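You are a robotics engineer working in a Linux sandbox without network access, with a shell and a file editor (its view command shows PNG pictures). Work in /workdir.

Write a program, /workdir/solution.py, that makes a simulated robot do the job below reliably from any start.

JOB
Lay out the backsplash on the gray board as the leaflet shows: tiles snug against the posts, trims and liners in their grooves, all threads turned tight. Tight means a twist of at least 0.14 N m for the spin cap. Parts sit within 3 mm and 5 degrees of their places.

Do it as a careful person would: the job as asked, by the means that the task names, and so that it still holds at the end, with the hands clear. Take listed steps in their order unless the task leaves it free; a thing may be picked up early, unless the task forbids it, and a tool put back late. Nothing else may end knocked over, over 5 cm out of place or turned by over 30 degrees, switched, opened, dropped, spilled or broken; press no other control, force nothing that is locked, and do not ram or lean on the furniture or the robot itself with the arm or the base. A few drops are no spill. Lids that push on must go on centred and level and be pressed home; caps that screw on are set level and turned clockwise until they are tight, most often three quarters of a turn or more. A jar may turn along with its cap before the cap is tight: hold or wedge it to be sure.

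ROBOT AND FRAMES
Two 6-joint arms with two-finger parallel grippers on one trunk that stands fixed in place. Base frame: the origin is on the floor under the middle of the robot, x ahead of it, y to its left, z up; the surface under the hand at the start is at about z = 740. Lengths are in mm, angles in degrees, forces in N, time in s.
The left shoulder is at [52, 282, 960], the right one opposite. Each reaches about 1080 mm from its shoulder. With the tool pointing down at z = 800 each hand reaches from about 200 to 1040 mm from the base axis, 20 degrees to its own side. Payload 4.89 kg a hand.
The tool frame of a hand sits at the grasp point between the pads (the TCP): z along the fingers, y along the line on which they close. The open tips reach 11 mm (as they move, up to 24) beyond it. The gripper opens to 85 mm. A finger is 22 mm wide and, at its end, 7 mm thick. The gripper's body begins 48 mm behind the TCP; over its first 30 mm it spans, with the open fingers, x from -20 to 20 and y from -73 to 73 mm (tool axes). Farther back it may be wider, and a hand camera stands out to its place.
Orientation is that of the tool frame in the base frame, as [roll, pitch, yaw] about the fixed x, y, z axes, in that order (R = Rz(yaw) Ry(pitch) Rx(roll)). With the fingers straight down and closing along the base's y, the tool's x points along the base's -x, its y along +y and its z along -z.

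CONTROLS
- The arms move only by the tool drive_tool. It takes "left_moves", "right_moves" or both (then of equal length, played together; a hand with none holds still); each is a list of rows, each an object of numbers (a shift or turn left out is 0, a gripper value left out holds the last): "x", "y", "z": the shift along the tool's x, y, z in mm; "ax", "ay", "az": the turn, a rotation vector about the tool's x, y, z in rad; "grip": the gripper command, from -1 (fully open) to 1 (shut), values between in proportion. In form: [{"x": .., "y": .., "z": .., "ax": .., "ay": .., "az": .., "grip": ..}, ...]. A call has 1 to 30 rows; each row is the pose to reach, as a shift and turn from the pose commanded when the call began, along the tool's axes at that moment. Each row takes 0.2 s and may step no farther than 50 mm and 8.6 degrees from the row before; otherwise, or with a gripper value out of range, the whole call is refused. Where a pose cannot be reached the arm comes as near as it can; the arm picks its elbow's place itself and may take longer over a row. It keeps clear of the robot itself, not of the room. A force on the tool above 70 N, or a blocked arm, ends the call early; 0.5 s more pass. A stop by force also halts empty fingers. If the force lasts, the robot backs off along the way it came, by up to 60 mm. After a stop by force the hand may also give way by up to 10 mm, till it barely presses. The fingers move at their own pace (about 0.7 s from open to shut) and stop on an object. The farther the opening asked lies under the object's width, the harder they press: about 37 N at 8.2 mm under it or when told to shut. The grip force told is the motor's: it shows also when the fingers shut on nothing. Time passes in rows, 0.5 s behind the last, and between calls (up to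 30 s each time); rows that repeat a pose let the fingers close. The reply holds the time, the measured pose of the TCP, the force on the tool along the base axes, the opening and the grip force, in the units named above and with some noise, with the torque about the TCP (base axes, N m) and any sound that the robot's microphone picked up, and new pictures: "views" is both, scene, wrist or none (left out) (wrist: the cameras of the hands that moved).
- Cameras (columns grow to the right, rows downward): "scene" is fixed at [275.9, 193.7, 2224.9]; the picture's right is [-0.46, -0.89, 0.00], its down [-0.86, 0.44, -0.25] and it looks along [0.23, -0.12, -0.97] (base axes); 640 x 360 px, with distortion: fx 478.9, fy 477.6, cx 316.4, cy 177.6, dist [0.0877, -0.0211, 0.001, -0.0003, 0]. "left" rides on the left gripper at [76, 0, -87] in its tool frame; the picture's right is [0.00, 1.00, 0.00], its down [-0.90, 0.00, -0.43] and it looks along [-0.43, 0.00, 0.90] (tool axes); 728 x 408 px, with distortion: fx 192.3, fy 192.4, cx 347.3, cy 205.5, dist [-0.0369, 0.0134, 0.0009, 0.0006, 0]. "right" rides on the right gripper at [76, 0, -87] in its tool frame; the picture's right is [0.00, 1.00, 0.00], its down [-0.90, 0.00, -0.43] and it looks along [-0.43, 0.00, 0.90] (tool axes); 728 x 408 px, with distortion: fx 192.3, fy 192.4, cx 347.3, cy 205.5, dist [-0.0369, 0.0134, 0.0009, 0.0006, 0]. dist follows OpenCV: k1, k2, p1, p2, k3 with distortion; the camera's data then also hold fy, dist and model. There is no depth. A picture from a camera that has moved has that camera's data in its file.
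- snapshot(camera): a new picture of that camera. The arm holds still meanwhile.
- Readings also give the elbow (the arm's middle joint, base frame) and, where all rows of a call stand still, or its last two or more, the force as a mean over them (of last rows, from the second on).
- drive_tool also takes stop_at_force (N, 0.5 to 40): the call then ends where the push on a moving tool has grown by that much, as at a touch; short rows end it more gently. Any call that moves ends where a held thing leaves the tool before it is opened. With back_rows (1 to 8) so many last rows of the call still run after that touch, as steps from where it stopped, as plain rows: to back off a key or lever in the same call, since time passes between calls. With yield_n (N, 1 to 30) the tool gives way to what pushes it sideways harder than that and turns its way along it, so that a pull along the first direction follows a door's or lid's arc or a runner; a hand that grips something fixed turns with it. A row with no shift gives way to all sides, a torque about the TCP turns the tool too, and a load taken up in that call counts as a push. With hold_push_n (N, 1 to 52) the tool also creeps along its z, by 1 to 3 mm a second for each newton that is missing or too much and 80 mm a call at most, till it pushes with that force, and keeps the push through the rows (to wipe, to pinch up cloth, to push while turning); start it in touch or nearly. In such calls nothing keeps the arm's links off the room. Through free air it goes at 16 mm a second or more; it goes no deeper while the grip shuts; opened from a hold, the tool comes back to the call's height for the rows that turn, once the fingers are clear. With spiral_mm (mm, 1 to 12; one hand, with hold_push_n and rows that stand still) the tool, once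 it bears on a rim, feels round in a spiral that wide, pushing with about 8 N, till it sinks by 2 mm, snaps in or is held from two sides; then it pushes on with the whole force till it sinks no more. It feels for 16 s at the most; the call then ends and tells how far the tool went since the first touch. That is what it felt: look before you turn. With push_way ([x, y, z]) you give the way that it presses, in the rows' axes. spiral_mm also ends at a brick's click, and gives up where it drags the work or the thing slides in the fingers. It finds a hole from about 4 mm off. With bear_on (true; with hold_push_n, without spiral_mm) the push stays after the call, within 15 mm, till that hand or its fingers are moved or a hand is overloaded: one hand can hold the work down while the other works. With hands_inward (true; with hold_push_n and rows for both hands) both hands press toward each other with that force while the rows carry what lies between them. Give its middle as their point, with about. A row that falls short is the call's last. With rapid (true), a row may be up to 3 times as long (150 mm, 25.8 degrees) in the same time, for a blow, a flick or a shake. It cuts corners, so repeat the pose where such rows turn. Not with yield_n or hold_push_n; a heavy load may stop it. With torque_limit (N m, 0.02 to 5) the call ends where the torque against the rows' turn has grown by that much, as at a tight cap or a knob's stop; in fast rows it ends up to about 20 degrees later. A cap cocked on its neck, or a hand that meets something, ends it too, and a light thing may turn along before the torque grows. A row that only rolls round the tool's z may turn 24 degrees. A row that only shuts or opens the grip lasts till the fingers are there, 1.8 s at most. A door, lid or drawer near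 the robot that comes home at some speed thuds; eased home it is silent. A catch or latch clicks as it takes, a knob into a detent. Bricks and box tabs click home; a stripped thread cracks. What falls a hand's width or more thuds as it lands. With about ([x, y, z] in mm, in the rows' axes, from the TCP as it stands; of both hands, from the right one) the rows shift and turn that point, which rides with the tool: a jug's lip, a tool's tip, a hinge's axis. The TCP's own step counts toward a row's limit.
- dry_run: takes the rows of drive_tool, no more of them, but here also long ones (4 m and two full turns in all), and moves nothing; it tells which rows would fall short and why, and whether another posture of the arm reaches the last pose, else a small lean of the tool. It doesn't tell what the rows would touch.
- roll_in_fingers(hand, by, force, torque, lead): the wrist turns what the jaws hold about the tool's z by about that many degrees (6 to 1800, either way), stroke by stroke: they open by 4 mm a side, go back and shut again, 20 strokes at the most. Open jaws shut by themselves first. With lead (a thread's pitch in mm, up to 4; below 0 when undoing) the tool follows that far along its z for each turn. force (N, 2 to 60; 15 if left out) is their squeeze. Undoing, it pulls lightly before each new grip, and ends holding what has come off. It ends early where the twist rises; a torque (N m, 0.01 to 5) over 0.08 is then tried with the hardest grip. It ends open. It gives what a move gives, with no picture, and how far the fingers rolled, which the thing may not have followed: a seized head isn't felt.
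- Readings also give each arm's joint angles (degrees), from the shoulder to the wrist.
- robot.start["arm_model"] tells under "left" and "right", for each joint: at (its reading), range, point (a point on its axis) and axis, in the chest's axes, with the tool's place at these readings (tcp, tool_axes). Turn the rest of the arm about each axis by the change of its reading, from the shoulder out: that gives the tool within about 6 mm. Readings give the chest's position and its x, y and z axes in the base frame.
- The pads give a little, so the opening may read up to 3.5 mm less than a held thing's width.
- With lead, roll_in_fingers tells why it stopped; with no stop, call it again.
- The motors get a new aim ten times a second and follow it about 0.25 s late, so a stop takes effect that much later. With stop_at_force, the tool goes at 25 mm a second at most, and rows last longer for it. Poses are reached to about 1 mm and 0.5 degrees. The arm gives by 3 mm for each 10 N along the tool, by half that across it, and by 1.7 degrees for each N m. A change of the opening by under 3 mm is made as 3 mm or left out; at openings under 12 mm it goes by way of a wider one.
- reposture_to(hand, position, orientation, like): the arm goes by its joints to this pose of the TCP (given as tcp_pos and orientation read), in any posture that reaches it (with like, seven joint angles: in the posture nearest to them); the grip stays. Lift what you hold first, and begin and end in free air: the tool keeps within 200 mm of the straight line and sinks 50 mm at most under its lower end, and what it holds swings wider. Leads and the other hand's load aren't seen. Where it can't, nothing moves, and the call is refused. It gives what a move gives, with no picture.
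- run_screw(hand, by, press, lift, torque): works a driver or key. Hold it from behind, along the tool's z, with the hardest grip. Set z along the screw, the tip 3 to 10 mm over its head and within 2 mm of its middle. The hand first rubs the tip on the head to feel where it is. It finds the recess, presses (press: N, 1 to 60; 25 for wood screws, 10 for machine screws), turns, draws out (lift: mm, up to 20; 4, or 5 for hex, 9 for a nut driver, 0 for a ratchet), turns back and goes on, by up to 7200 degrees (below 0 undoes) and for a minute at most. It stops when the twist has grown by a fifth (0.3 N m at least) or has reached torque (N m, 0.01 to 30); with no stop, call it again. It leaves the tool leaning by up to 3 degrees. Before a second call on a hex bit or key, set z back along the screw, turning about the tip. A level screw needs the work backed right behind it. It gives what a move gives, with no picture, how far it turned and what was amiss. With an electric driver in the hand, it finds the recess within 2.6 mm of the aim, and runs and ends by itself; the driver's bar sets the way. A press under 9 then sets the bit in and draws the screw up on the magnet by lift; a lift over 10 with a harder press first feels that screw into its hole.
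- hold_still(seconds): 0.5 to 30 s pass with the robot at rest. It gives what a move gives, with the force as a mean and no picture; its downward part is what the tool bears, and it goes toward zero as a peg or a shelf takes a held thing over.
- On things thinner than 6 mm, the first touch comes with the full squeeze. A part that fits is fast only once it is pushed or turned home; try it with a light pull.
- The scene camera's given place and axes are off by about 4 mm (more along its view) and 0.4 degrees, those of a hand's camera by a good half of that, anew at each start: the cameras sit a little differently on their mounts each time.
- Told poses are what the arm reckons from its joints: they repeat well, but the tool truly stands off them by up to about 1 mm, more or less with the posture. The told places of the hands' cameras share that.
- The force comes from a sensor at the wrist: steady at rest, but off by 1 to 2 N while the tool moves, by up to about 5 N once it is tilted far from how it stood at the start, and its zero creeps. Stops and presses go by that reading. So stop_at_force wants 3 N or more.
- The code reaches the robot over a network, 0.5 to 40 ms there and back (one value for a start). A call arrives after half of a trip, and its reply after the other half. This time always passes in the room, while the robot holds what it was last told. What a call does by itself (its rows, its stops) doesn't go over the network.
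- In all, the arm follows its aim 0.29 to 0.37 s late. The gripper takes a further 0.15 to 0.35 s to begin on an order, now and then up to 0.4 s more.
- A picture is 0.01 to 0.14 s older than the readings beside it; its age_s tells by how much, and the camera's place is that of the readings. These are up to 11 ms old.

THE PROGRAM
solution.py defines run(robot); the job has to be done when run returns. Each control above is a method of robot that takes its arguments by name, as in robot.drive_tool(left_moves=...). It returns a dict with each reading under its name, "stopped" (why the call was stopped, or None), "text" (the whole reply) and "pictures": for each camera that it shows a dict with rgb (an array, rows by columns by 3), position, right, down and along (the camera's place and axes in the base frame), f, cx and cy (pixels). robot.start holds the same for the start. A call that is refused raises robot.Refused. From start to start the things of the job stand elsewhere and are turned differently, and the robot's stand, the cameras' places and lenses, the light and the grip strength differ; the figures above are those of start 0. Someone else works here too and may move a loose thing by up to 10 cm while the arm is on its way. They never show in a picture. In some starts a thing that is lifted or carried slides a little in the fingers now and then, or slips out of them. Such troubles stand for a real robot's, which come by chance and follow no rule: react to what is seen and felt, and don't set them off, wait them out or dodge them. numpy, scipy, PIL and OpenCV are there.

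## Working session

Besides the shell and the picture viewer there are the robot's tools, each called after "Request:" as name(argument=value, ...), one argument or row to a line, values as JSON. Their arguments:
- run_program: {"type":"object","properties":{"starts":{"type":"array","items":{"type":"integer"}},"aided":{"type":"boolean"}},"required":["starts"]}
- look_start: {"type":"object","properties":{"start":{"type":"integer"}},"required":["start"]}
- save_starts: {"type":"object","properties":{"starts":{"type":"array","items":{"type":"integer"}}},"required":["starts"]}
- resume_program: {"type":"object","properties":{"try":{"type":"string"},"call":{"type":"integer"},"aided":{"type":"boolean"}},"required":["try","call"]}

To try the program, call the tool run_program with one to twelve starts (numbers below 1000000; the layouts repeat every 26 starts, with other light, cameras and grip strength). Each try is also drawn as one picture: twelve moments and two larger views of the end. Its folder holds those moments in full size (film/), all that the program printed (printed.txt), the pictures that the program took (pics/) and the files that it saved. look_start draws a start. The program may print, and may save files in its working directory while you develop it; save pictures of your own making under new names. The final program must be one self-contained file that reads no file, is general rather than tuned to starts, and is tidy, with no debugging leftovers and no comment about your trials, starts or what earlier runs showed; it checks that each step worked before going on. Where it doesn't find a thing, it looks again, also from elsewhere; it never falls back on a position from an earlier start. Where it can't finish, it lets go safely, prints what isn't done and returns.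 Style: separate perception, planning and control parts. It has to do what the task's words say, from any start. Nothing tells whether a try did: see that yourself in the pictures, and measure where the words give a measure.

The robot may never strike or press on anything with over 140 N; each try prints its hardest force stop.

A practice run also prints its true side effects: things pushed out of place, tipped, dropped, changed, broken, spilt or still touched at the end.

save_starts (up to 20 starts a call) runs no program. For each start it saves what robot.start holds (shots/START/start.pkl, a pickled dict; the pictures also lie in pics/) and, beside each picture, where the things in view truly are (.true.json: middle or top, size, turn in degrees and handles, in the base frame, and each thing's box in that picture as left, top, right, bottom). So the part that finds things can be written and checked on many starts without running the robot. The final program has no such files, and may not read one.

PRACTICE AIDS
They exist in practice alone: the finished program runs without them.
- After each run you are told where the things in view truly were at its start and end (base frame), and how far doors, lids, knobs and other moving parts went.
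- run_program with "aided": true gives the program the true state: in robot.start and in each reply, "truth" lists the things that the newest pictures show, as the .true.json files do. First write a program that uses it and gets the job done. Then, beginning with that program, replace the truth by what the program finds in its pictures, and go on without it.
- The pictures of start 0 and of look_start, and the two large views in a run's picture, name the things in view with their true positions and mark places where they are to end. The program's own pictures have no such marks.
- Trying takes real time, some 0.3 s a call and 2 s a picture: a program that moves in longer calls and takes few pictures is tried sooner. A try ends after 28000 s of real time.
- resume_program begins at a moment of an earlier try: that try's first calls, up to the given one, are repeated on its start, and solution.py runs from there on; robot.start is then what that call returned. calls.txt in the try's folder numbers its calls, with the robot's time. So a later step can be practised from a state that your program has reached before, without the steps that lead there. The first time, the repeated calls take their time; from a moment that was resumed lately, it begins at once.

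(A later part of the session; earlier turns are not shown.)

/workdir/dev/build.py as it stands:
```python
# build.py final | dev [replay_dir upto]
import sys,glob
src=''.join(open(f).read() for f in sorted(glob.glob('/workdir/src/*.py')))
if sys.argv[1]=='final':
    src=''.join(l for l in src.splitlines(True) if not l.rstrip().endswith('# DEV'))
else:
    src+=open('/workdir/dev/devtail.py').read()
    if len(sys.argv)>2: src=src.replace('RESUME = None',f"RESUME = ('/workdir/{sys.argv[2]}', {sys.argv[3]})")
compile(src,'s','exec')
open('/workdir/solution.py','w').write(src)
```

View /workdir/tmp/a.png

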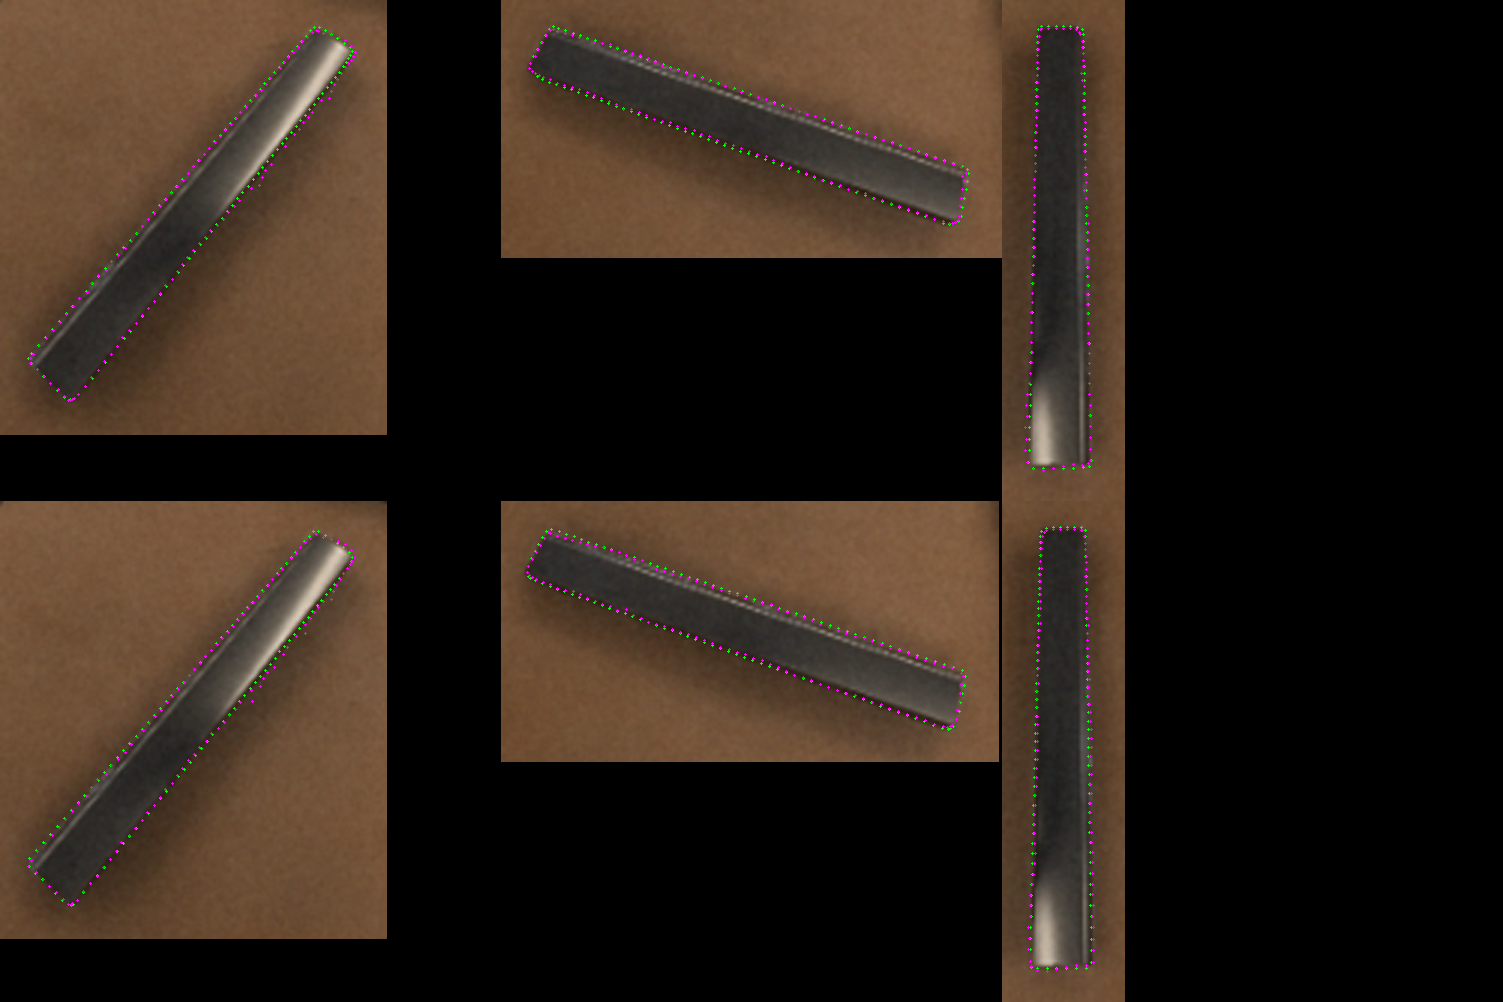

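```bash
cd /workdir && python3 dev/lint.py; python3 dev/build.py dev; wc -l solution.py src/*.py; ls dev runs | head -100
```

```text
unused json
unused glob
unused __getattr__
  1941 solution.py
   271 src/a_geom.py
   589 src/b_see.py
   343 src/c_plan.py
   639 src/d_ctrl.py
  3783 total
dev:
base.py
build.py
cal1.py
cal2.py
cam.py
col.py
devtail.py
e1.py
e2.py
e3.py
e4.py
e5.py
e6.py
e7.py
e8.py
e9.py
ed.py
hook_topple.py
lib.py
lint.py
mont.py
reach.py
rp.py
show.py
stress.py
t1.py
t10.py
t11.py
t12.py
t13.py
t14.py
t15.py
t16.py
t17.py
t18.py
t19.py
t2.py
t20.py
t21.py
t22.py
t23.py
t24.py
t25.py
t26.py
t27.py
t28.py
t29.py
t3.py
t30.py
t31.py
t4.py
t5.py
t6.py
t7.py
t8.py
t9.py

runs:
003_start0
004_start0
005_start0
006_start0
008_start11
008_start13
008_start14
008_start17
008_start19
008_start2
008_start24
008_start26
008_start30
008_start31
008_start34
008_start35
009_start0
010_start0
011_start0
012_start0
013_start0
014_start0
015_start1
016_start0
016_start2
016_start3
016_start4
016_start5
016_start6
017_start0
017_start1
017_start10
017_start11
017_start2
017_start3
017_start4
017_start5
017_start6
017_start7
017_start8
017_start9
```

```bash
cd /workdir && cat src/a_geom.py
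```

```text
"""Lays out the backsplash: posts, two rows of tiles, spin caps, trims and liners.

The file has four parts: geometry, perception, planning and control; run() is at the end.
Lengths are in mm, angles in degrees. A pose is a 4 x 4 matrix in the robot's base frame.
"""
import collections
import contextlib
import functools
import itertools

import cv2
import numpy as np
from scipy import ndimage, optimize
from scipy.spatial.transform import Rotation

# ======================================================================================
# Geometry: poses, the parts, the board and the gripper
# ======================================================================================

TABLE_Z = 740.0
BOARD_THICKNESS = 12.0
RECESS_DEPTH = 3.0
TILE_THICKNESS = 12.0
BOARD_Z = TABLE_Z + BOARD_THICKNESS
TILE_PITCH = 103.0
UP = np.array([0.0, 0.0, 1.0])


def pose(position=(0, 0, 0), yaw=0.0, rotation=None):
    result = np.eye(4)
    result[:3, :3] = turn('z', yaw) if rotation is None else rotation
    result[:3, 3] = position
    return result


def turn(axes, angles):
    return Rotation.from_euler(axes, angles, degrees=True).as_matrix()


def inverse(frame):
    return pose(-frame[:3, :3].T @ frame[:3, 3], rotation=frame[:3, :3].T)


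def apply(frame, points):
    return np.asarray(points, float) @ frame[:3, :3].T + frame[:3, 3]


def shifted(frame, shift):
    """The frame moved along the base axes."""
    return pose(frame[:3, 3] + shift, rotation=frame[:3, :3])


def nudged(frame, step):
    """The frame shifted along and turned about its own axes."""
    return frame @ pose(step[:3], rotation=Rotation.from_rotvec(step[3:], degrees=True).as_matrix())


def step_between(first, second):
    """The step for which nudged(first, step) is the second frame."""
    relative = inverse(first) @ second
    return np.r_[relative[:3, 3], Rotation.from_matrix(relative[:3, :3]).as_rotvec(degrees=True)]


def yaw_of(frame):
    return np.degrees(np.arctan2(frame[1, 0], frame[0, 0]))


def tilt_of(frame):
    return np.degrees(np.arccos(np.clip(frame[2, 2], -1, 1)))


def wrap(angle, period=360.0):
    return (angle + period / 2) % period - period / 2


def unit(vectors):
    return vectors / np.maximum(np.linalg.norm(vectors, axis=-1, keepdims=True), 1e-9)


def rectangle(length, width, radius=0.0):
    """The corners of a rectangle, counter-clockwise, rounded if a radius is given."""
    corners = []
    for index, (x, y) in enumerate(((1, 1), (-1, 1), (-1, -1), (1, -1))):
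        for angle in np.radians(90 * index + np.linspace(0, 90, 4 if radius else 1)):
            corners.append((x * (length / 2 - radius) + radius * np.cos(angle),
                            y * (width / 2 - radius) + radius * np.sin(angle)))
    return np.array(corners)


def circle(diameter, sides=32):
    angles = np.linspace(0, 2 * np.pi, sides, endpoint=False)
    return diameter / 2 * np.c_[np.cos(angles), np.sin(angles)]


class Prism:
    """A convex outline drawn out along one axis; it is given in the next two axes in turn."""

    def __init__(self, outline, low, high, along='z'):
        order = {'x': [2, 0, 1], 'y': [1, 2, 0], 'z': [0, 1, 2]}[along]
        outline = np.array(outline, float)
        outline = outline[cv2.convexHull(np.float32(outline), returnPoints=False)[:, 0]]
        count = len(outline)
        side = unit(np.roll(outline, -1, 0) - outline)
        normals = np.vstack([np.c_[side[:, 1], -side[:, 0], np.zeros(count)], -UP, UP])[:, order]
        self.corners = np.vstack([np.c_[outline, np.full(count, z)] for z in (low, high)])[:, order]
        self.normals = normals
        self.offsets = (normals @ self.corners.T).max(1)
        self.edges = []
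        for i in range(count):
            j = (i + 1) % count
            self.edges += [(i, j, i, count), (count + i, count + j, i, count + 1), (j, count + j, i, j)]

    def entry(self, origin, rays):
        """The multiple of each ray at which it enters the prism; infinite where it misses."""
        rate = rays @ self.normals.T
        reach = (self.offsets - self.normals @ origin) / np.where(abs(rate) < 1e-9, 1e-9, rate)
        first = np.where(rate < -1e-9, reach, 0).max(-1)
        last = np.where(rate < -1e-9, np.inf, reach).min(-1)
        return np.where(first < last, first, np.inf)


def box(x, y, z):
    """A prism between the given bounds."""
    return Prism(rectangle(x[1] - x[0], y[1] - y[0]) + [np.mean(x), np.mean(y)], *z)


class Solid:
    """A union of prisms, with points spread along their edges."""

    def __init__(self, prisms, spacing=2.0):
        self.prisms, self.spacing = prisms, spacing
        self.corners = np.vstack([prism.corners for prism in prisms])
        rows = []
        for prism in prisms:
            for start, end, first, second in prism.edges:
                start, span = prism.corners[start], prism.corners[end] - prism.corners[start]
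                count = max(1, round(np.linalg.norm(span) / spacing))
                rows += [(start + span * (k + 0.5) / count, unit(span), prism.normals[first],
                          prism.normals[second]) for k in range(count)]
        self.points, self.tangents, self.first, self.second = np.array(rows).transpose(1, 0, 2)
        self.core = np.array([(1 - share) * prism.corners.mean(0) + share * corner for prism in prisms
                              for corner in prism.corners[::1 + len(prism.corners) // 12]
                              for share in (0.25, 0.5, 0.7)])

    def entry(self, frame, origin, rays):
        origin, rays = apply(inverse(frame), origin), rays @ frame[:3, :3]
        return np.min([prism.entry(origin, rays) for prism in self.prisms], axis=0)

    def distance(self, frame, points):
        """A lower bound of each point's distance from the solid; below zero inside it."""
        points = apply(inverse(frame), points)
        return np.min([(points @ prism.normals.T - prism.offsets).max(-1) for prism in self.prisms], axis=0)


class Kind:
    """What is known about one sort of part. Its frame lies in the middle of its underside."""

    def __init__(self, name, colour, prisms, grip_width, pinch_heights, period, skin=None):
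        self.name, self.colour = name, colour
        self.grip_width = grip_width          # the fingers close along the part's y ...
        self.pinch_heights = pinch_heights    # ... with their tips this high over its underside
        self.period = period                  # it looks the same after this turn about z
        corners = np.vstack([prism.corners for prism in prisms])
        self.length, self.width, self.height = np.ptp(corners, axis=0)
        self.small = self.length < 50
        spacing = np.clip(self.length / 50, 1.5, 4.0)
        self.solid = Solid(prisms, spacing)
        self.skin = Solid(skin, spacing) if skin else self.solid    # what shows the colour
        self.standing, self.stances = self, [self]    # the part as it belongs, and as it may come to rest

    @property
    def toppled(self):
        return self is not self.standing


def tile_kind(colour, glaze):
    outline = rectangle(100, 50, radius=5)
    return Kind(f'{colour} tile', colour, [Prism(outline, 0, TILE_THICKNESS)], 50, (2, 6), 180,
                skin=[Prism(outline, TILE_THICKNESS - glaze, TILE_THICKNESS)])


def bar_kind(name, colour, length, section):
    """A bar that stands. Toppled, with its top toward y, it is a kind of its own."""
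    def stance(outline, pinch_heights):
        width, height = np.ptp(outline, axis=0)
        top = [Prism(rectangle(length, width), height - 0.5, height)] if colour == 'brass' else None
        return Kind(name, colour, [Prism(outline, -length / 2, length / 2, along='x')], width, pinch_heights, 180, top)

    standing = stance(section, (4, 14, 17))
    toppled = stance([(z - standing.height / 2, standing.width / 2 - y) for y, z in section], (2, 5))
    toppled.standing, toppled.stances = standing, standing.stances
    standing.stances.append(toppled)
    return standing


def as_standing(kind, frame):
    """The pose of a toppled bar, given in the frame that it has when it stands."""
    return frame @ pose((0, -kind.width / 2, kind.height / 2), rotation=turn('x', -90))


POST = Kind('post', 'blue', [box((-17, 17), (-17, 17), (0, 3)), Prism(circle(8, 16), 3, 37),
                             box((-12, 12), (-1.3, 1.3), (3, 14)),
                             box((-1.3, 1.3), (-12, 12), (3, 14))], 8, (17, 26), 90)
CAP = Kind('spin cap', 'red', [Prism(circle(38), 0, 4), Prism(circle(22), 4, 26.5),
                               box((-18, 18), (-2, 2), (4, 24.5))], 21, (8, 14), 180)
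TILES = {'teal': tile_kind('teal', 2.0), 'white': tile_kind('white', 0.5),
         'yellow': tile_kind('yellow', 1.5)}
LONG_TRIM = bar_kind('long trim', 'brass', 409, rectangle(12, 24) + [0, 12])
SHORT_TRIM = bar_kind('short trim', 'brass', 103, rectangle(12, 24) + [0, 12])
LINER = bar_kind('liner', 'black', 203,
                 [(-8, 0), (8, 0), (8, 19), (6.5, 22.5), (3, 24), (-3, 24), (-6.5, 22.5), (-8, 19)])
BARS = (LONG_TRIM, SHORT_TRIM, LINER)
CAP_FLATS = 22.5    # the cap's eight-sided body has flats this far round from its wings

# The board's frame lies in the middle of its top; x runs from the counter edge to the wall cabinet.
BOARD_SIZE = (210.0, 470.0)
BOARD = Solid([Prism(rectangle(*BOARD_SIZE), -BOARD_THICKNESS, 0)], 6.0)
POCKETS_Y = (TILE_PITCH, 0.0, -TILE_PITCH)
TILE_PLACES = [(x, y) for x in (-26.5, 26.5) for y in (154.5, 51.5, -51.5, -154.5)]
RECESSES = [(0, y, 35, 35) for y in POCKETS_Y] + [    # middle x, y and size in x, y
    (-59.5, 0, 13, 410), (61.5, 0, 17, 410), (0, 212.5, 104, 13), (0, -212.5, 104, 13)]

# The leaflet's frame lies on the table under the middle of its lower edge; it leans toward x.
LEAFLET = Solid([Prism([(0, 0), (4, 0), (264, 143), (0, 175)], -210, 210, along='y')], 8.0)
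SHEET = Solid([box((0, 1), (-210, 210), (0, 297))], 6.0)
SHEET_ON_LEAFLET = pose((0, 0, 4), rotation=turn('y', 28.8))

CAMERA = Solid([box((20, 98), (-24, 24), (-125, -82))], 8.0)    # in the tool frame


def tip_reach(gap):
    """How far the finger tips reach beyond the TCP at this opening."""
    return np.sqrt(57 ** 2 - (gap / 2 - 5.5) ** 2) - 32.2


def levelled(frame):
    """The pose put exactly onto the table, a recess, the board or the tiles, if it is close to that."""
    for level in (TABLE_Z, BOARD_Z, BOARD_Z - RECESS_DEPTH, BOARD_Z + TILE_THICKNESS):
        if abs(frame[2, 3] - level) < 1.7 and tilt_of(frame) < 2.5:
            return pose((*frame[:2, 3], level), yaw_of(frame))
    return frame


def resting_pose(kind, frame, things):
    """How a part would come to rest on the things if it were let down over this level pose."""
    x, y = np.meshgrid(*(np.linspace(1 - size / 2, size / 2 - 1, int(size / 6) + 2)
                         for size in (kind.length, kind.width)))
    points = apply(frame, np.c_[x.ravel(), y.ravel(), np.zeros(x.size)])
    points[:, 2] = TABLE_Z
    sky = frame[:3, 3] + 1e5 * UP
    shares = np.min([solid.entry(place, sky, points - sky) for solid, place in things] + [np.ones(x.size)], axis=0)
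    ground = sky[2] + shares * (TABLE_Z - sky[2])
    height, *slopes = optimize.linprog([1, 0, 0], -np.c_[np.ones(x.size), x.ravel(), y.ravel()], -ground,
                                       bounds=[(None, None), (-0.7, 0.7), (-0.7, 0.7)]).x
    pitch, roll = np.degrees(np.arctan(slopes))
    return nudged(pose((*frame[:2, 3], height), yaw_of(frame)), np.r_[0, 0, 0, roll, -pitch, 0])


@functools.lru_cache(maxsize=None)
def gripper(gap):
    """The hand in its tool frame, without the camera."""
    tip, inner, outer = tip_reach(gap), gap / 2, 45 + gap / 3
    prisms = [box((-20, 20), (-40, 40), (-78, -48)), Prism(circle(84, 12), -300, -70)]
    for side in (1, -1):
        for half_width, outline in (
                (11, [(inner, tip), (inner, tip - 38), (inner + 8, tip - 38), (inner + 7, tip)]),
                (14, [(inner + 6, tip - 17), (inner + 6, tip - 38), (inner + 19, tip - 48),
                      (inner + 13, tip - 22)]),
                (20, [(inner + 4, tip - 38), (4, -75), (outer, -85), (outer, -55), (inner + 20, tip - 38)])):
            prisms.append(Prism(np.array(outline) * [side, 1], -half_width, half_width, along='x'))
    return Solid(prisms, 5.0)
```

```bash
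cd /workdir && sed -n 1,330p src/b_see.py
```

```text
# ======================================================================================
# Perception: pictures, colours, fitting of shapes and finding of things
# ======================================================================================

def ramp(value, zero, one):
    return np.clip((value - zero) / (one - zero), 0, 1)


def golden(red, blue):
    return ramp(-red - blue, 0.08, 0.3) * ramp(blue, 0.15, 0.05)


def glaring(red, light):
    return ramp(red, -0.1, -0.2) * ramp(light, 0.5, 0.65)


def neutral(red, blue):
    return ramp(blue - red, 0.15, 0.33) * ramp(blue - red, 0.9, 0.7)


# Colours are logarithms, relative to the table's brown: red over green, blue over green, and green.
TINTS = {
    'blue': lambda red, blue, light: blue - 0.3 * red,
    'red': lambda red, blue, light: red,
    'teal': lambda red, blue, light: -red,
    'white': lambda red, blue, light: np.exp(light) / 2,
    'yellow': lambda red, blue, light: 0.3 * light - red - blue,
    'brass': lambda red, blue, light: np.exp(light) * (1 - 0.58 * np.exp(blue)) / 1.3,
    'black': lambda red, blue, light: np.minimum(blue - red, 0.55) - 0.6 * light,
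    'gray': lambda red, blue, light: np.exp(light) / 1.5,
    'paper': lambda red, blue, light: blue - red + 0.5 * light,
}
SHARES = {
    'blue': lambda red, blue, light: ramp(blue, 0.38, 0.6) * ramp(red, -0.25, -0.4),
    'red': lambda red, blue, light: ramp(red, 0.25, 0.55) * ramp(blue, -0.5, -0.3),
    'teal': lambda red, blue, light: ramp(red, -0.38, -0.58) * ramp(blue, 0.55, 0.4) * ramp(blue, 0.05, 0.15),
    'white': lambda red, blue, light: neutral(red, blue) * ramp(light, 0.25, 0.5),
    'yellow': lambda red, blue, light: golden(red, blue) * ramp(light, -0.05, 0.25),
    'brass': lambda red, blue, light: np.maximum(golden(red, blue), glaring(red, light)),
    'black': lambda red, blue, light: neutral(red, blue) * ramp(light, 0.5, 0.25),
    'gray': lambda red, blue, light: neutral(red, blue) * ramp(light, -0.05, 0.2),
    'paper': lambda red, blue, light: neutral(red, blue) * ramp(light, -0.1, 0.15),
    'table': lambda red, blue, light: ramp(np.hypot(red, blue), 0.25, 0.12),
}


class Picture:
    """A camera picture with its geometry."""

    def __init__(self, data, anchor, mount, blinds):
        axes = Rotation.from_matrix(np.c_[data['right'], data['down'], data['along']]).as_matrix()
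        self.told = anchor @ pose(data['position'], rotation=axes)
        self.frame = nudged(self.told, mount)
        self.focus = np.array([data['f'], data.get('fy', data['f'])])
        self.centre = np.array([data['cx'], data['cy']])
        self.distortion = np.array(data.get('dist', np.zeros(5)), float)
        self.blinds = list(blinds)    # (solid, pose) of what hides the view: the robot's hands
        self.rgb = data['rgb'].astype(np.float32)
        self.size = np.array(self.rgb.shape[1::-1])
        red, green, blue = np.log((self.rgb + 8) / (self._table_colour() + 8)).transpose(2, 0, 1)
        self.red, self.blue, self.light = red - green, blue - green, green
        self._images = {}

    @property
    def eye(self):
        return self.frame[:3, 3]

    def _table_colour(self):
        red, green, blue = self.rgb[::3, ::3].reshape(-1, 3).T + 1
        brown = (abs(np.log(red / green) - 0.32) < 0.15) & (abs(np.log(green / blue) - 0.36) < 0.17)
        if brown.sum() < 100:
            return np.float32([135, 98, 68])
        return np.median(np.c_[red, green, blue][brown], axis=0) - 1

    def project(self, points, frame=None):
        local = apply(inverse(self.frame if frame is None else frame), points)
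        x, y = np.moveaxis(np.clip(local[..., :2] / np.maximum(local[..., 2:], 1e-3), -2.5, 2.5), -1, 0)
        k1, k2, p1, p2, k3 = self.distortion
        r2 = x * x + y * y
        gain = np.maximum(1 + r2 * (k1 + r2 * (k2 + r2 * k3)), 0.7)
        return self.centre + self.focus * np.stack([x * gain + 2 * p1 * x * y + p2 * (r2 + 2 * x * x),
                                                    y * gain + 2 * p2 * x * y + p1 * (r2 + 2 * y * y)], -1)

    def shows(self, points, things=()):
        """Which points lie in the picture and behind neither a hand nor one of the things."""
        pixels = self.project(points)
        seen = ((pixels > 4) & (pixels < self.size - 5)).all(-1)
        for solid, frame in self.blinds + list(things):
            rays = points[seen] - self.eye
            seen[seen] = (1 - solid.entry(frame, self.eye, rays)) * np.linalg.norm(rays, axis=-1) < 1.5
        return seen

    def move(self, change):
        """Moves the camera, and the hands with it."""
        self.told, self.frame = change @ self.told, change @ self.frame
        self.blinds = [(solid, change @ frame) for solid, frame in self.blinds]

    @staticmethod
    def sample(image, pixels):
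        return ndimage.map_coordinates(image, [pixels[..., 1], pixels[..., 0]], order=1, mode='nearest')

    def tint(self, colour):
        """An image that is higher on things of this colour than around them."""
        if ('tint', colour) not in self._images:
            self._images['tint', colour] = TINTS[colour](self.red, self.blue, self.light)
        return self._images['tint', colour]

    def share(self, colour):
        """How surely each pixel has this colour, from 0 to 1."""
        if ('share', colour) not in self._images:
            self._images['share', colour] = SHARES[colour](self.red, self.blue, self.light)
        return self._images['share', colour]


class Edges:
    """Points on a thing's edges, paired with the places where a picture shows those edges.

    `outward` points across each edge to the side on which the tint is lower.
    """

    def __init__(self, picture, tint, frame, points, tangents, outward, reach, spacing):
        self.picture, self.points = picture, points
        world = apply(frame, points)
        pixels = picture.project(world)
        along = picture.project(world + 0.1 * tangents @ frame[:3, :3].T) - pixels
        across = picture.project(world + 0.1 * outward @ frame[:3, :3].T) - pixels
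        self.weights = np.minimum(np.linalg.norm(along, axis=1) * 10 * spacing / 4, 1)
        along = unit(along)
        self.normals = along[:, ::-1] * [1, -1]
        self.normals *= np.where((self.normals * across).sum(1) < 0, -1, 1)[:, None]
        self.pixels, self.strength = pixels, np.zeros(len(points))
        if not len(points):
            return
        steps = np.arange(-reach - 2.5, reach + 2.6, 0.25)
        lines = pixels[:, None] + steps[:, None] * self.normals[:, None]
        profile = np.mean([picture.sample(tint, lines + k * along[:, None]) for k in (-1, 0, 1)], axis=0)
        fall = -4 * ndimage.gaussian_filter1d(profile, 2.5, axis=1, order=1, mode='nearest')
        peaks = (fall >= np.roll(fall, 1, 1)) & (fall > np.roll(fall, -1, 1)) & (abs(steps) <= reach)
        merit = np.where(peaks, fall * np.exp(-0.5 * (steps / reach) ** 2), -1)
        rows, best = np.arange(len(points)), np.clip(merit.argmax(1), 1, len(steps) - 2)
        before, top, after = (fall[rows, best + k] for k in (-1, 0, 1))
        found = steps[best] + 0.125 * np.clip((after - before) / (2 * top - before - after + 1e-9), -1, 1)
        self.pixels = pixels + found[:, None] * self.normals
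        self.strength = np.where(merit[rows, best] > 0, ramp(top, 0.02, 0.05), 0)

    def misfit(self, frame, camera=None):
        """By how many pixels each seen edge lies outside the modelled one."""
        modelled = self.picture.project(apply(frame, self.points), camera)
        return ((self.pixels - modelled) * self.normals).sum(1)


def outline_edges(picture, solid, colour, frame, reach, things=()):
    """The edges between a solid and its background, as far as nothing hides them."""
    sight = apply(inverse(frame), picture.eye) - solid.points
    rim = ((solid.first * sight).sum(1) > 0) != ((solid.second * sight).sum(1) > 0)
    points, tangents, sight = solid.points[rim], solid.tangents[rim], sight[rim]
    outward = unit(np.cross(tangents, sight))
    outward *= np.sign((outward * (solid.first + solid.second)[rim]).sum(1))[:, None]
    pixel = outward * np.linalg.norm(sight, axis=1, keepdims=True) / picture.focus[0]
    keep = picture.shows(apply(frame, points - pixel), things)
    for distance in (0.3, 2.0):
        beside = apply(frame, points + distance * pixel)
        keep &= picture.shows(beside, things)
        keep &= np.isinf(solid.entry(frame, picture.eye, beside - picture.eye))
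    return Edges(picture, picture.tint(colour), frame, points[keep], tangents[keep], outward[keep],
                 reach, solid.spacing)


def board_rims(spacing=5.0):
    """Points, tangents and dark sides along the board's outline and the rims of its recesses."""
    rows = []
    for x, y, *size in RECESSES + [(0, 0, *BOARD_SIZE)]:
        for axis, side in itertools.product((0, 1), (1, -1)):
            normal, tangent, half = side * np.eye(3)[axis], np.eye(3)[1 - axis], size[1 - axis] / 2 - 3
            dark = normal if tuple(size) == BOARD_SIZE else -normal
            rows += [([x, y, 0] + normal * size[axis] / 2 + tangent * place, tangent, dark)
                     for place in np.linspace(-half, half, max(3, round(2 * half / spacing)))]
    return np.array(rows).transpose(1, 0, 2)


BOARD_RIMS = board_rims()


def board_edges(picture, frame, reach, things=()):
    points, tangents, dark = BOARD_RIMS
    sight = apply(inverse(frame), picture.eye) - points
    distance = np.linalg.norm(sight, axis=1, keepdims=True)
    keep = ((sight * dark).sum(1) < 0.3 * sight[:, 2]) & (distance[:, 0] < 3.5 * sight[:, 2])
    for side in (-2.5, 2.5):
        keep &= picture.shows(apply(frame, points + side * dark * distance / picture.focus[0] + 0.2 * UP), things)
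    return Edges(picture, picture.tint('gray'), frame, points[keep], tangents[keep], dark[keep], reach, 5.0)


def robust_solve(misfit, weights, values, spreads, scale, rounds=3):
    """Gauss-Newton on misfit(values), with outliers played down and values drawn toward zero."""
    values = values.copy()
    for _ in range(rounds):
        residual = misfit(values)
        slopes = np.column_stack([(misfit(values + step) - residual) / 0.01
                                  for step in 0.01 * np.eye(len(values))])
        trust = weights / (1 + (residual / scale) ** 2) ** 2 / scale ** 2
        normal = slopes.T @ (slopes * trust[:, None]) + np.diag(spreads ** -2.0)
        values -= np.linalg.solve(normal, slopes.T @ (trust * residual) + values / spreads ** 2)
    return values


class Fit:
    """The pose that brings a thing's edges onto those in the pictures.

    find_edges(pose, reach) gives a list of Edges; `spreads` tells how far the pose may be
    from `guess` along and about each of its axes; `reaches` are the search widths in pixels.
    """

    def __init__(self, find_edges, guess, spreads, reaches):
        spreads = np.r_[spreads, 0.25]    # the last value is how much blur swells the thing
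        values = np.zeros(7)
        self.pose, self.support, self.amount, self.ends = guess, 0.0, 0.0, 0.0
        for reach in reaches:
            groups = find_edges(self.pose, reach)
            weights = np.concatenate([group.weights for group in groups])
            strength = np.concatenate([group.strength for group in groups])
            if (weights * strength).sum() < 3:
                self.support = self.amount = 0.0
                return

            def misfit(trial):
                frame = nudged(guess, trial[:6])
                return np.concatenate([group.misfit(frame) for group in groups]) - trial[6]

            values = robust_solve(misfit, weights * strength, values, spreads, reach / 2)
            self.pose = nudged(guess, values[:6])
            confirmed = weights * strength * ramp(abs(misfit(values)), 1.3, 0.7)
            self.amount = confirmed.sum()
            self.support = self.amount / weights.sum()    # the share of the edges that was confirmed
            along = abs(np.concatenate([group.points[:, 0] for group in groups]))
            ends = along > along.max() - 0.1
            self.ends = (confirmed[ends].sum() + 1) / (weights[ends].sum() + 1)    # that share at the ends


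LYING_FLAT = np.array([8, 8, 0.3, 0.05, 0.05, 8])
SURE = 0.4    # the score from which a fit counts as the part


def fit_part(pictures, kind, guess, spreads=LYING_FLAT, reaches=(5, 3, 2, 1.5), things=()):
    """A Fit, with a score from 0 to 1 that also asks whether the part has its colour."""
    fit = Fit(lambda frame, reach: [outline_edges(picture, kind.skin, kind.colour, frame, reach, things)
                                    for picture in pictures], guess, spreads, reaches)
    core = apply(fit.pose, kind.skin.core)
    shares = np.concatenate([picture.sample(picture.share(kind.colour),
                                            picture.project(core[picture.shows(core, things)]))
                             for picture in pictures])
    fit.kind, fit.fill = kind, shares.sum() / max(len(shares), 4)
    fit.score = fit.support * fit.fill
    return fit


def fit_board(picture, guess, spreads=(2, 2, 0.5, 0.1, 0.1, 0.3), reaches=(3, 2, 1.2), things=()):
    return Fit(lambda frame, reach: [board_edges(picture, frame, reach, things)], guess, spreads, reaches)


def calibrate(pictures, board):
    """How a hand's camera really sits on its mount, from views of the board at a known height.

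    Returns the step from the told to the true camera frame, and the board's pose.
    """
    spreads = np.array([20, 20, 0.02, 0.2, 0.2, 3] + [3, 3, 3, 0.4, 0.4, 0.4] + [0.3])
    values = np.zeros(13)
    for reach in (7, 4, 2.5, 1.5, 1.2):
        for picture in pictures:
            picture.frame = nudged(picture.told, values[6:12])
        groups = [board_edges(picture, nudged(board, values[:6]), reach) for picture in pictures]

        def misfit(trial):
            frame = nudged(board, trial[:6])
            return np.concatenate([group.misfit(frame, nudged(group.picture.told, trial[6:12]))
                                   for group in groups]) - trial[12]

        weights = np.concatenate([group.weights * group.strength for group in groups])
        values = robust_solve(misfit, weights, values, spreads, reach / 2)
    support = (weights * (abs(misfit(values)) < 1)).sum() / sum(group.weights.sum() for group in groups)
    return values[6:12], nudged(board, values[:6]), support


class TopView:
    """Pictures laid together onto a level plane, on a grid whose rows follow x and columns y."""

    def __init__(self, pictures, centre, half_size, height, cell, things=()):
        self.cell, self.layers = cell, []
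        half = np.ceil(np.broadcast_to(half_size, 2) / cell).astype(int)
        grid = np.mgrid[-half[0]:half[0] + 1, -half[1]:half[1] + 1].transpose(1, 2, 0) * cell
        self.points = np.dstack([grid + centre[:2], np.full(grid.shape[:2], height)])
        coarse = self.points[::2, ::2]
        for picture in pictures:
            sight = picture.eye - coarse
            weight = picture.shows(coarse, things) * sight[..., 2] / np.linalg.norm(sight, axis=-1) ** 3
            weight = cv2.resize(weight * picture.focus[0] ** 2, self.points.shape[1::-1])
            self.layers.append((picture, picture.project(self.points), weight))
        self.total = sum(weight for _, _, weight in self.layers)    # pixels per square mm

    def share(self, colour):
        return sum(weight * picture.sample(picture.share(colour), pixels)
                   for picture, pixels, weight in self.layers) / (self.total + 1e-3)

    def covered(self, solid, frame, margin):
        """The cells over which the solid stands."""
        outline = cv2.convexHull(np.float32(apply(frame, solid.corners)[:, :2] - self.points[0, 0, :2]))
        outline = np.int32(np.round(outline[:, 0, ::-1] / self.cell))
        mask = cv2.fillConvexPoly(np.zeros(self.total.shape, np.uint8), outline, 1)
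        return ndimage.distance_transform_edt(mask == 0) * self.cell <= margin


def match_rectangle(view, inside, around, size, margin, yaws, count):
    """The best places and yaws for a rectangle that is filled with one map and framed by another."""
    length, width, margin = (max(1, round(value / view.cell)) for value in (*size, margin))
    rows, columns = inside.shape
    side = int(np.hypot(rows, columns)) + 2
    best, best_yaw = np.full(inside.shape, -1, np.float32), np.zeros(inside.shape)
    for yaw in yaws:
        warp = cv2.getRotationMatrix2D(((columns - 1) / 2, (rows - 1) / 2), -yaw, 1)
        warp[:, 2] += [(side - columns) / 2, (side - rows) / 2]
        filled, framed = (cv2.warpAffine(np.float32(image), warp, (side, side)) for image in (inside, around))
        gap = margin // 2
        inner = (width + 2 * gap | 1, length + 2 * gap | 1)
        outer = (inner[0] + 2 * margin, inner[1] + 2 * margin)
        frame = (cv2.boxFilter(framed, -1, outer, normalize=False)
                 - cv2.boxFilter(framed, -1, inner, normalize=False)) / (np.prod(outer) - np.prod(inner))
        score = cv2.blur(filled, (width | 1, length | 1)) * (0.3 + 0.7 * frame)
        score = cv2.warpAffine(score, warp, (columns, rows), flags=cv2.INTER_LINEAR | cv2.WARP_INVERSE_MAP)
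```

```bash
cd /workdir && sed -n 331,600p src/b_see.py
```

```text
        best_yaw[score > best] = yaw
        best = np.maximum(best, score)
    matches = []
    while len(matches) < count and best.max() > 0.35:
        cell = np.unravel_index(best.argmax(), best.shape)
        frame = pose(view.points[cell], best_yaw[cell])
        matches.append((best[cell], frame))
        local = abs(apply(inverse(frame), view.points))
        best[(local[..., 0] < 0.6 * size[0] + 8) & (local[..., 1] < 0.6 * size[1] + 8)] = -1
    return matches


WORK_AREA = (np.array([750.0, 0.0]), np.array([480.0, 760.0]))    # its middle and half its size


def find_board(pictures):
    view = TopView(pictures, *WORK_AREA, BOARD_Z, 5.0)
    gray = view.share('gray')
    for _, frame in match_rectangle(view, gray, 1 - gray, BOARD_SIZE, 15, np.arange(-45, 46, 2.5), 2):
        fit = Fit(lambda trial, reach: [board_edges(picture, trial, reach) for picture in pictures],
                  frame, np.array([15, 15, 0.1, 0.05, 0.05, 3]), (6, 4, 3))
        if fit.support > 0.3:
            return fit.pose
    return None


def find_leaflet(pictures, board):
    """The leaflet's pose: a white sheet behind the board, with something else all around it."""
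    def rim(inset):
        bottom = [(0, y, inset) for y in np.linspace(-200, 200, 11)]
        sides = [(0, side * (210 - inset), z) for side in (1, -1) for z in np.linspace(15, 90, 5)]
        return apply(SHEET_ON_LEAFLET, bottom + sides)

    places = np.mgrid[120:480:6, -360:360:8, 0:1].reshape(3, -1).T + [*board[:2, 3], TABLE_Z]
    picture, best = pictures[-1], (0.0, None)
    for yaw in np.arange(-21, 22, 3):
        inside, outside = (picture.sample(picture.share('paper'), picture.project(
            places[:, None] + rim(inset) @ turn('z', yaw).T)) for inset in (7, -9))
        score = (inside * (1 - outside)).mean(1)
        best = max(best, (score.max(), pose(places[score.argmax()], yaw)), key=lambda entry: entry[0])
    if best[0] < 0.35:
        return None
    fit = Fit(lambda frame, reach: [outline_edges(picture, SHEET, 'paper', frame, reach)],
              best[1] @ SHEET_ON_LEAFLET, np.array([8, 8, 8, 2, 1, 2]), (5, 3, 2))
    return fit.pose @ inverse(SHEET_ON_LEAFLET)


def read_pattern(picture, leaflet):
    """The tiles' colours in the leaflet's panel "from above": front row, then back row, from the left."""
    sheet, scale = leaflet @ SHEET_ON_LEAFLET, 0.325

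    def sampled(image, centres, offsets):
        return picture.sample(image, picture.project(apply(sheet, centres[:, None] + offsets)))

    centres = np.mgrid[0:1, -125:-75:0.5, 30:62:0.5].reshape(3, -1).T
    caps = np.array([(0, scale * y, 0) for y in POCKETS_Y])
    ring = np.array([(0, y, z) for y, z in circle(7, 6)])
    redness = np.min([sampled(picture.red, centres + cap, ring).mean(1) for cap in caps], axis=0)
    if redness.max() < 0.15:
        return None
    tiles = centres[redness.argmax()] + scale * np.array([(0, y, x) for x, y in TILE_PLACES])
    patch = np.mgrid[0:1, -7:8, -3:4].reshape(3, -1).T
    red, blue = (np.median(sampled(image, tiles, patch), axis=1) for image in (picture.red, picture.blue))
    paper = np.array([(0, y, 4) for y in range(-200, 0, 10)])
    red, blue = (value - np.median(sampled(image, paper, np.zeros((1, 3))))
                 for value, image in ((red, picture.red), (blue, picture.blue)))
    return ['teal' if r < -0.25 else 'yellow' if b < -0.35 else 'white' for r, b in zip(red, blue)]


def spot_parts(pictures, kind, count, area, known, height):
    """Rough poses, with their merits, for level parts at this height and away from the known things."""
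    level = height + {POST: 4, CAP: 8}.get(kind, 12)
    view = TopView(pictures, *area, level, 2.0 if kind.small else 3.0,
                   [thing for thing in known if thing[0] is LEAFLET])
    inside = view.share(kind.colour)
    around = view.share('table') if height == TABLE_Z else 1 - inside
    for solid, frame in known:
        if apply(frame, solid.corners)[:, 2].max() > height + 3:
            inside[view.covered(solid, frame, 3)] = 0
        elif solid is not BOARD:
            inside[view.covered(solid, frame, 3)] *= 0.5
        else:
            continue
        around[view.covered(solid, frame, 12)] = 1
    size = np.array([kind.length, kind.width]) - (8 if kind.small else 3)
    yaws = [0] if kind.small else np.arange(0, 180, np.clip(700 / kind.length, 2, 6))
    return [(merit, pose((*frame[:2, 3], height), yaw_of(frame)))
            for merit, frame in match_rectangle(view, inside, around, size, 20, yaws, count)]


def likely_yaws(kind):
    """The turns to try from a rough pose, which tells nothing of a small part's yaw."""
    return range(0, kind.period, 22) if kind.small else [0]


def best_of(fits):
    return max(fits, key=lambda fit: fit.score, default=None)


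def fit_turned(pictures, kind, guess, things):
    """The best Fit of a level part whose yaw is in doubt."""
    return best_of(fit_part(pictures, kind, guess @ pose(yaw=yaw), things=things) for yaw in likely_yaws(kind))


def find_parts(pictures, kind, count, area, known):
    """Fits of up to `count` parts that stand on the table, away from the known things."""
    fits = []
    for merit, frame in spot_parts(pictures, kind, count + 3, area, known, TABLE_Z):
        fits.append(fit_turned(nearest_pictures(pictures, frame[:3, 3], known), kind, frame, known))
        fits[-1].score *= merit
    found = []
    for fit in sorted(fits, key=lambda fit: -fit.score):
        if fit.score > 0.28 and not overlaps(kind, fit.pose, [(kind.solid, other.pose) for other in found]):
            found.append(fit)
    return found[:count]


def find_fallen(pictures, kind, area, known, guesses=()):
    """The Fit of a part that may lie on the board or on other parts: level, aslant or toppled; or None.

    A toppled bar is fitted with its top to either side. If the pictures cannot tell which is right,
    it is taken to have fallen away from the middle of the area.
    """
    trials = [(kind, guess) for guess in guesses]
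    for stance, height in itertools.product(kind.stances, TABLE_Z + TILE_THICKNESS * np.arange(5)):
        trials += [(stance, resting_pose(stance, frame @ pose(yaw=yaw), known))
                   for _, frame in spot_parts(pictures, stance, 3, area, known, height)
                   for yaw in ((0, 180) if stance.toppled else likely_yaws(kind))]
    spreads, fits = np.array([8, 8, 2, 3, min(3, 300 / kind.length), 8]), []
    for (stance, guess), reaches in itertools.product(trials, ((8, 5, 3, 2, 1.5), (4, 2.5, 1.5))):
        fit = fit_part(nearest_pictures(pictures, guess[:3, 3], known), stance, guess, spreads, reaches, known)
        if kind.standing in BARS:
            fit.score *= 0.4 + 0.6 * ramp(fit.ends, 0.25, 0.75)    # a groove or a longer bar has the same sides
        if stance.toppled and (fit.pose[:2, 3] - area[0]) @ fit.pose[:2, 1] < 0:
            fit.score -= 0.02
        fits.append(fit)
    return best_of(fit for fit in fits if fit.score > SURE and not overlaps(fit.kind, fit.pose, known))


def overlaps(kind, frame, things):
    core = apply(frame, kind.solid.core)
    return any((solid.distance(place, core) < -0.5).mean() > 0.3 for solid, place in things)


def nearest_pictures(pictures, point, things, count=3):
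    """The pictures that show the point best."""
    def merit(picture):
        sight = picture.eye - point
        return picture.shows(point[None] + 12 * UP, things)[0] * sight[2] / np.linalg.norm(sight) ** 3

    return sorted(pictures, key=merit, reverse=True)[:count]


class Part:
    def __init__(self, kind, frame):
        self.kind, self.pose = kind, frame
        self.placed = False    # it has been seen to sit in its place
        self.lost = False      # it is no longer at its pose


class Scene:
    """Where everything is believed to be."""

    def __init__(self):
        self.board = self.leaflet = None
        self.parts = []

    def things(self, without=None):
        fixed = [(BOARD, self.board), (LEAFLET, self.leaflet)]
        return [(solid, frame) for solid, frame in fixed if frame is not None] + [
            (part.kind.solid, part.pose) for part in self.parts if part is not without and not part.lost]

    def loose(self, kind):
        return [part for part in self.parts if part.kind.standing is kind and not (part.placed or part.lost)]


def align(picture, scene):
    """The small level move of a camera that brings the board, if it is near, to its known place."""
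    board = scene.board
    eye = apply(inverse(board), picture.eye)
    if eye[2] < 260 and (abs(eye[:2]) < np.array(BOARD_SIZE) / 2 + 70).all():
        fit = fit_board(picture, board, np.array([1, 1, 0.01, 0.001, 0.001, 0.15]), things=scene.things()[1:])
        log('align', step_between(board, fit.pose)[[0, 1, 5]], round(fit.support, 2), round(fit.amount))  # DEV
        if fit.amount > 25 and fit.support > 0.35:
            return board @ inverse(fit.pose)
    return np.eye(4)


def shortfall(scene, slots, kind):
    """How many more parts of a kind the places need than the scene has."""
    return sum(slot.kind is kind for slot in slots) - sum(part.kind.standing is kind for part in scene.parts)


def add_missing(scene, slots, pictures):
    """Adds parts that the places need and the scene lacks, as far as the pictures show them."""
    for kind in (LONG_TRIM, TILES['yellow'], TILES['teal'], TILES['white'], SHORT_TRIM, LINER, CAP, POST):
        if shortfall(scene, slots, kind) > 0:
            fits = find_parts(pictures, kind, shortfall(scene, slots, kind), WORK_AREA, scene.things())
            scene.parts += [Part(kind, levelled(fit.pose)) for fit in fits]


def in_view(picture, part, things):
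    """Whether the picture should show the part well."""
    core = apply(part.pose, part.kind.skin.core)
    sight = picture.eye - part.pose[:3, 3]
    return np.linalg.norm(sight) < min(450, 1.8 * sight[2]) and picture.shows(core, things).mean() > 0.7


def review(scene, pictures, wanted=None):
    """Brings the loose parts in view up to date; one that is gone is looked for near by."""
    for part in sorted(scene.parts, key=lambda part: part is not wanted):
        things = scene.things(part)
        near = [picture for picture in pictures if part is wanted or in_view(picture, part, things)]
        if part.placed or part.lost or not near:
            continue
        fit = (fit_turned if part is wanted else fit_part)(near, part.kind, part.pose, things=things)
        if fit.score < SURE:
            log('review', part.kind.name, part.pose[:2, 3], round(fit.score, 2), round(fit.fill, 2))  # DEV
            area = (part.pose[:2, 3], 140 + part.kind.length / 2)
            fit = best_of([fit] + find_parts(pictures, part.kind, 1, area, things))
            log('   then', fit.pose[:2, 3], round(fit.score, 2))  # DEV
        if fit.score > 0.75 * SURE:
            part.pose = levelled(fit.pose)
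        elif part is wanted or fit.fill < 0.3:
            part.lost = True


def confirm(scene, part, far, near):
    """Whether the part still lies where the far picture showed it; if so its pose is refined."""
    things = scene.things(part)
    check = fit_part([near], part.kind, part.pose, things=things)
    change = step_between(part.pose, check.pose)
    log('confirm', round(check.score, 2), change[[0, 1, 5]])  # DEV
    if check.score < 0.75 * SURE or np.linalg.norm(change[:2]) > 4:
        return False
    fit = fit_part([far, near], part.kind, levelled(check.pose), reaches=(3, 2, 1.5), things=things)
    part.pose = levelled(fit.pose)
    return True


def fit_held(picture, kind, tool, held, things, slides):
    """The part's pose in the fingers. `slides` are shifts along the tool that it may have made."""
    spreads = np.array([1, 0.6, 0.25, 0.2, 0.4, 4 if kind.small else 0.3])
    fit = fit_part([picture], kind, tool @ held, spreads, things=things)
    log('fit_held', round(fit.support, 2), round(fit.amount))  # DEV
    for slide in slides if fit.support < 0.85 else ():
        other = fit_part([picture], kind, tool @ shifted(held, slide), spreads * [2, 1, 4, 1, 8, 1], things=things)
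        if other.support > 0.7 and other.amount > 1.15 * fit.amount + 2:
            fit = other
            log('   slid', slide, round(fit.support, 2), round(fit.amount))  # DEV
    return inverse(tool) @ fit.pose if fit.support > SURE else held


def fit_placed(pictures, part, place, things):
    """A Fit for a part on the board: it is seated in its place, or else near where it was left."""
    spreads = np.array([3, 3, 0.7, 1, min(1, 150 / part.kind.length), 4])
    seated = pose(place[:3, 3], yaw_of(part.pose if part.kind is CAP else place))
    return best_of([fit_part(pictures, part.kind, seated, spreads / 2, (2.5, 2, 1.5), things),
                    fit_part(pictures, part.kind, part.pose, spreads, things=things)])
```

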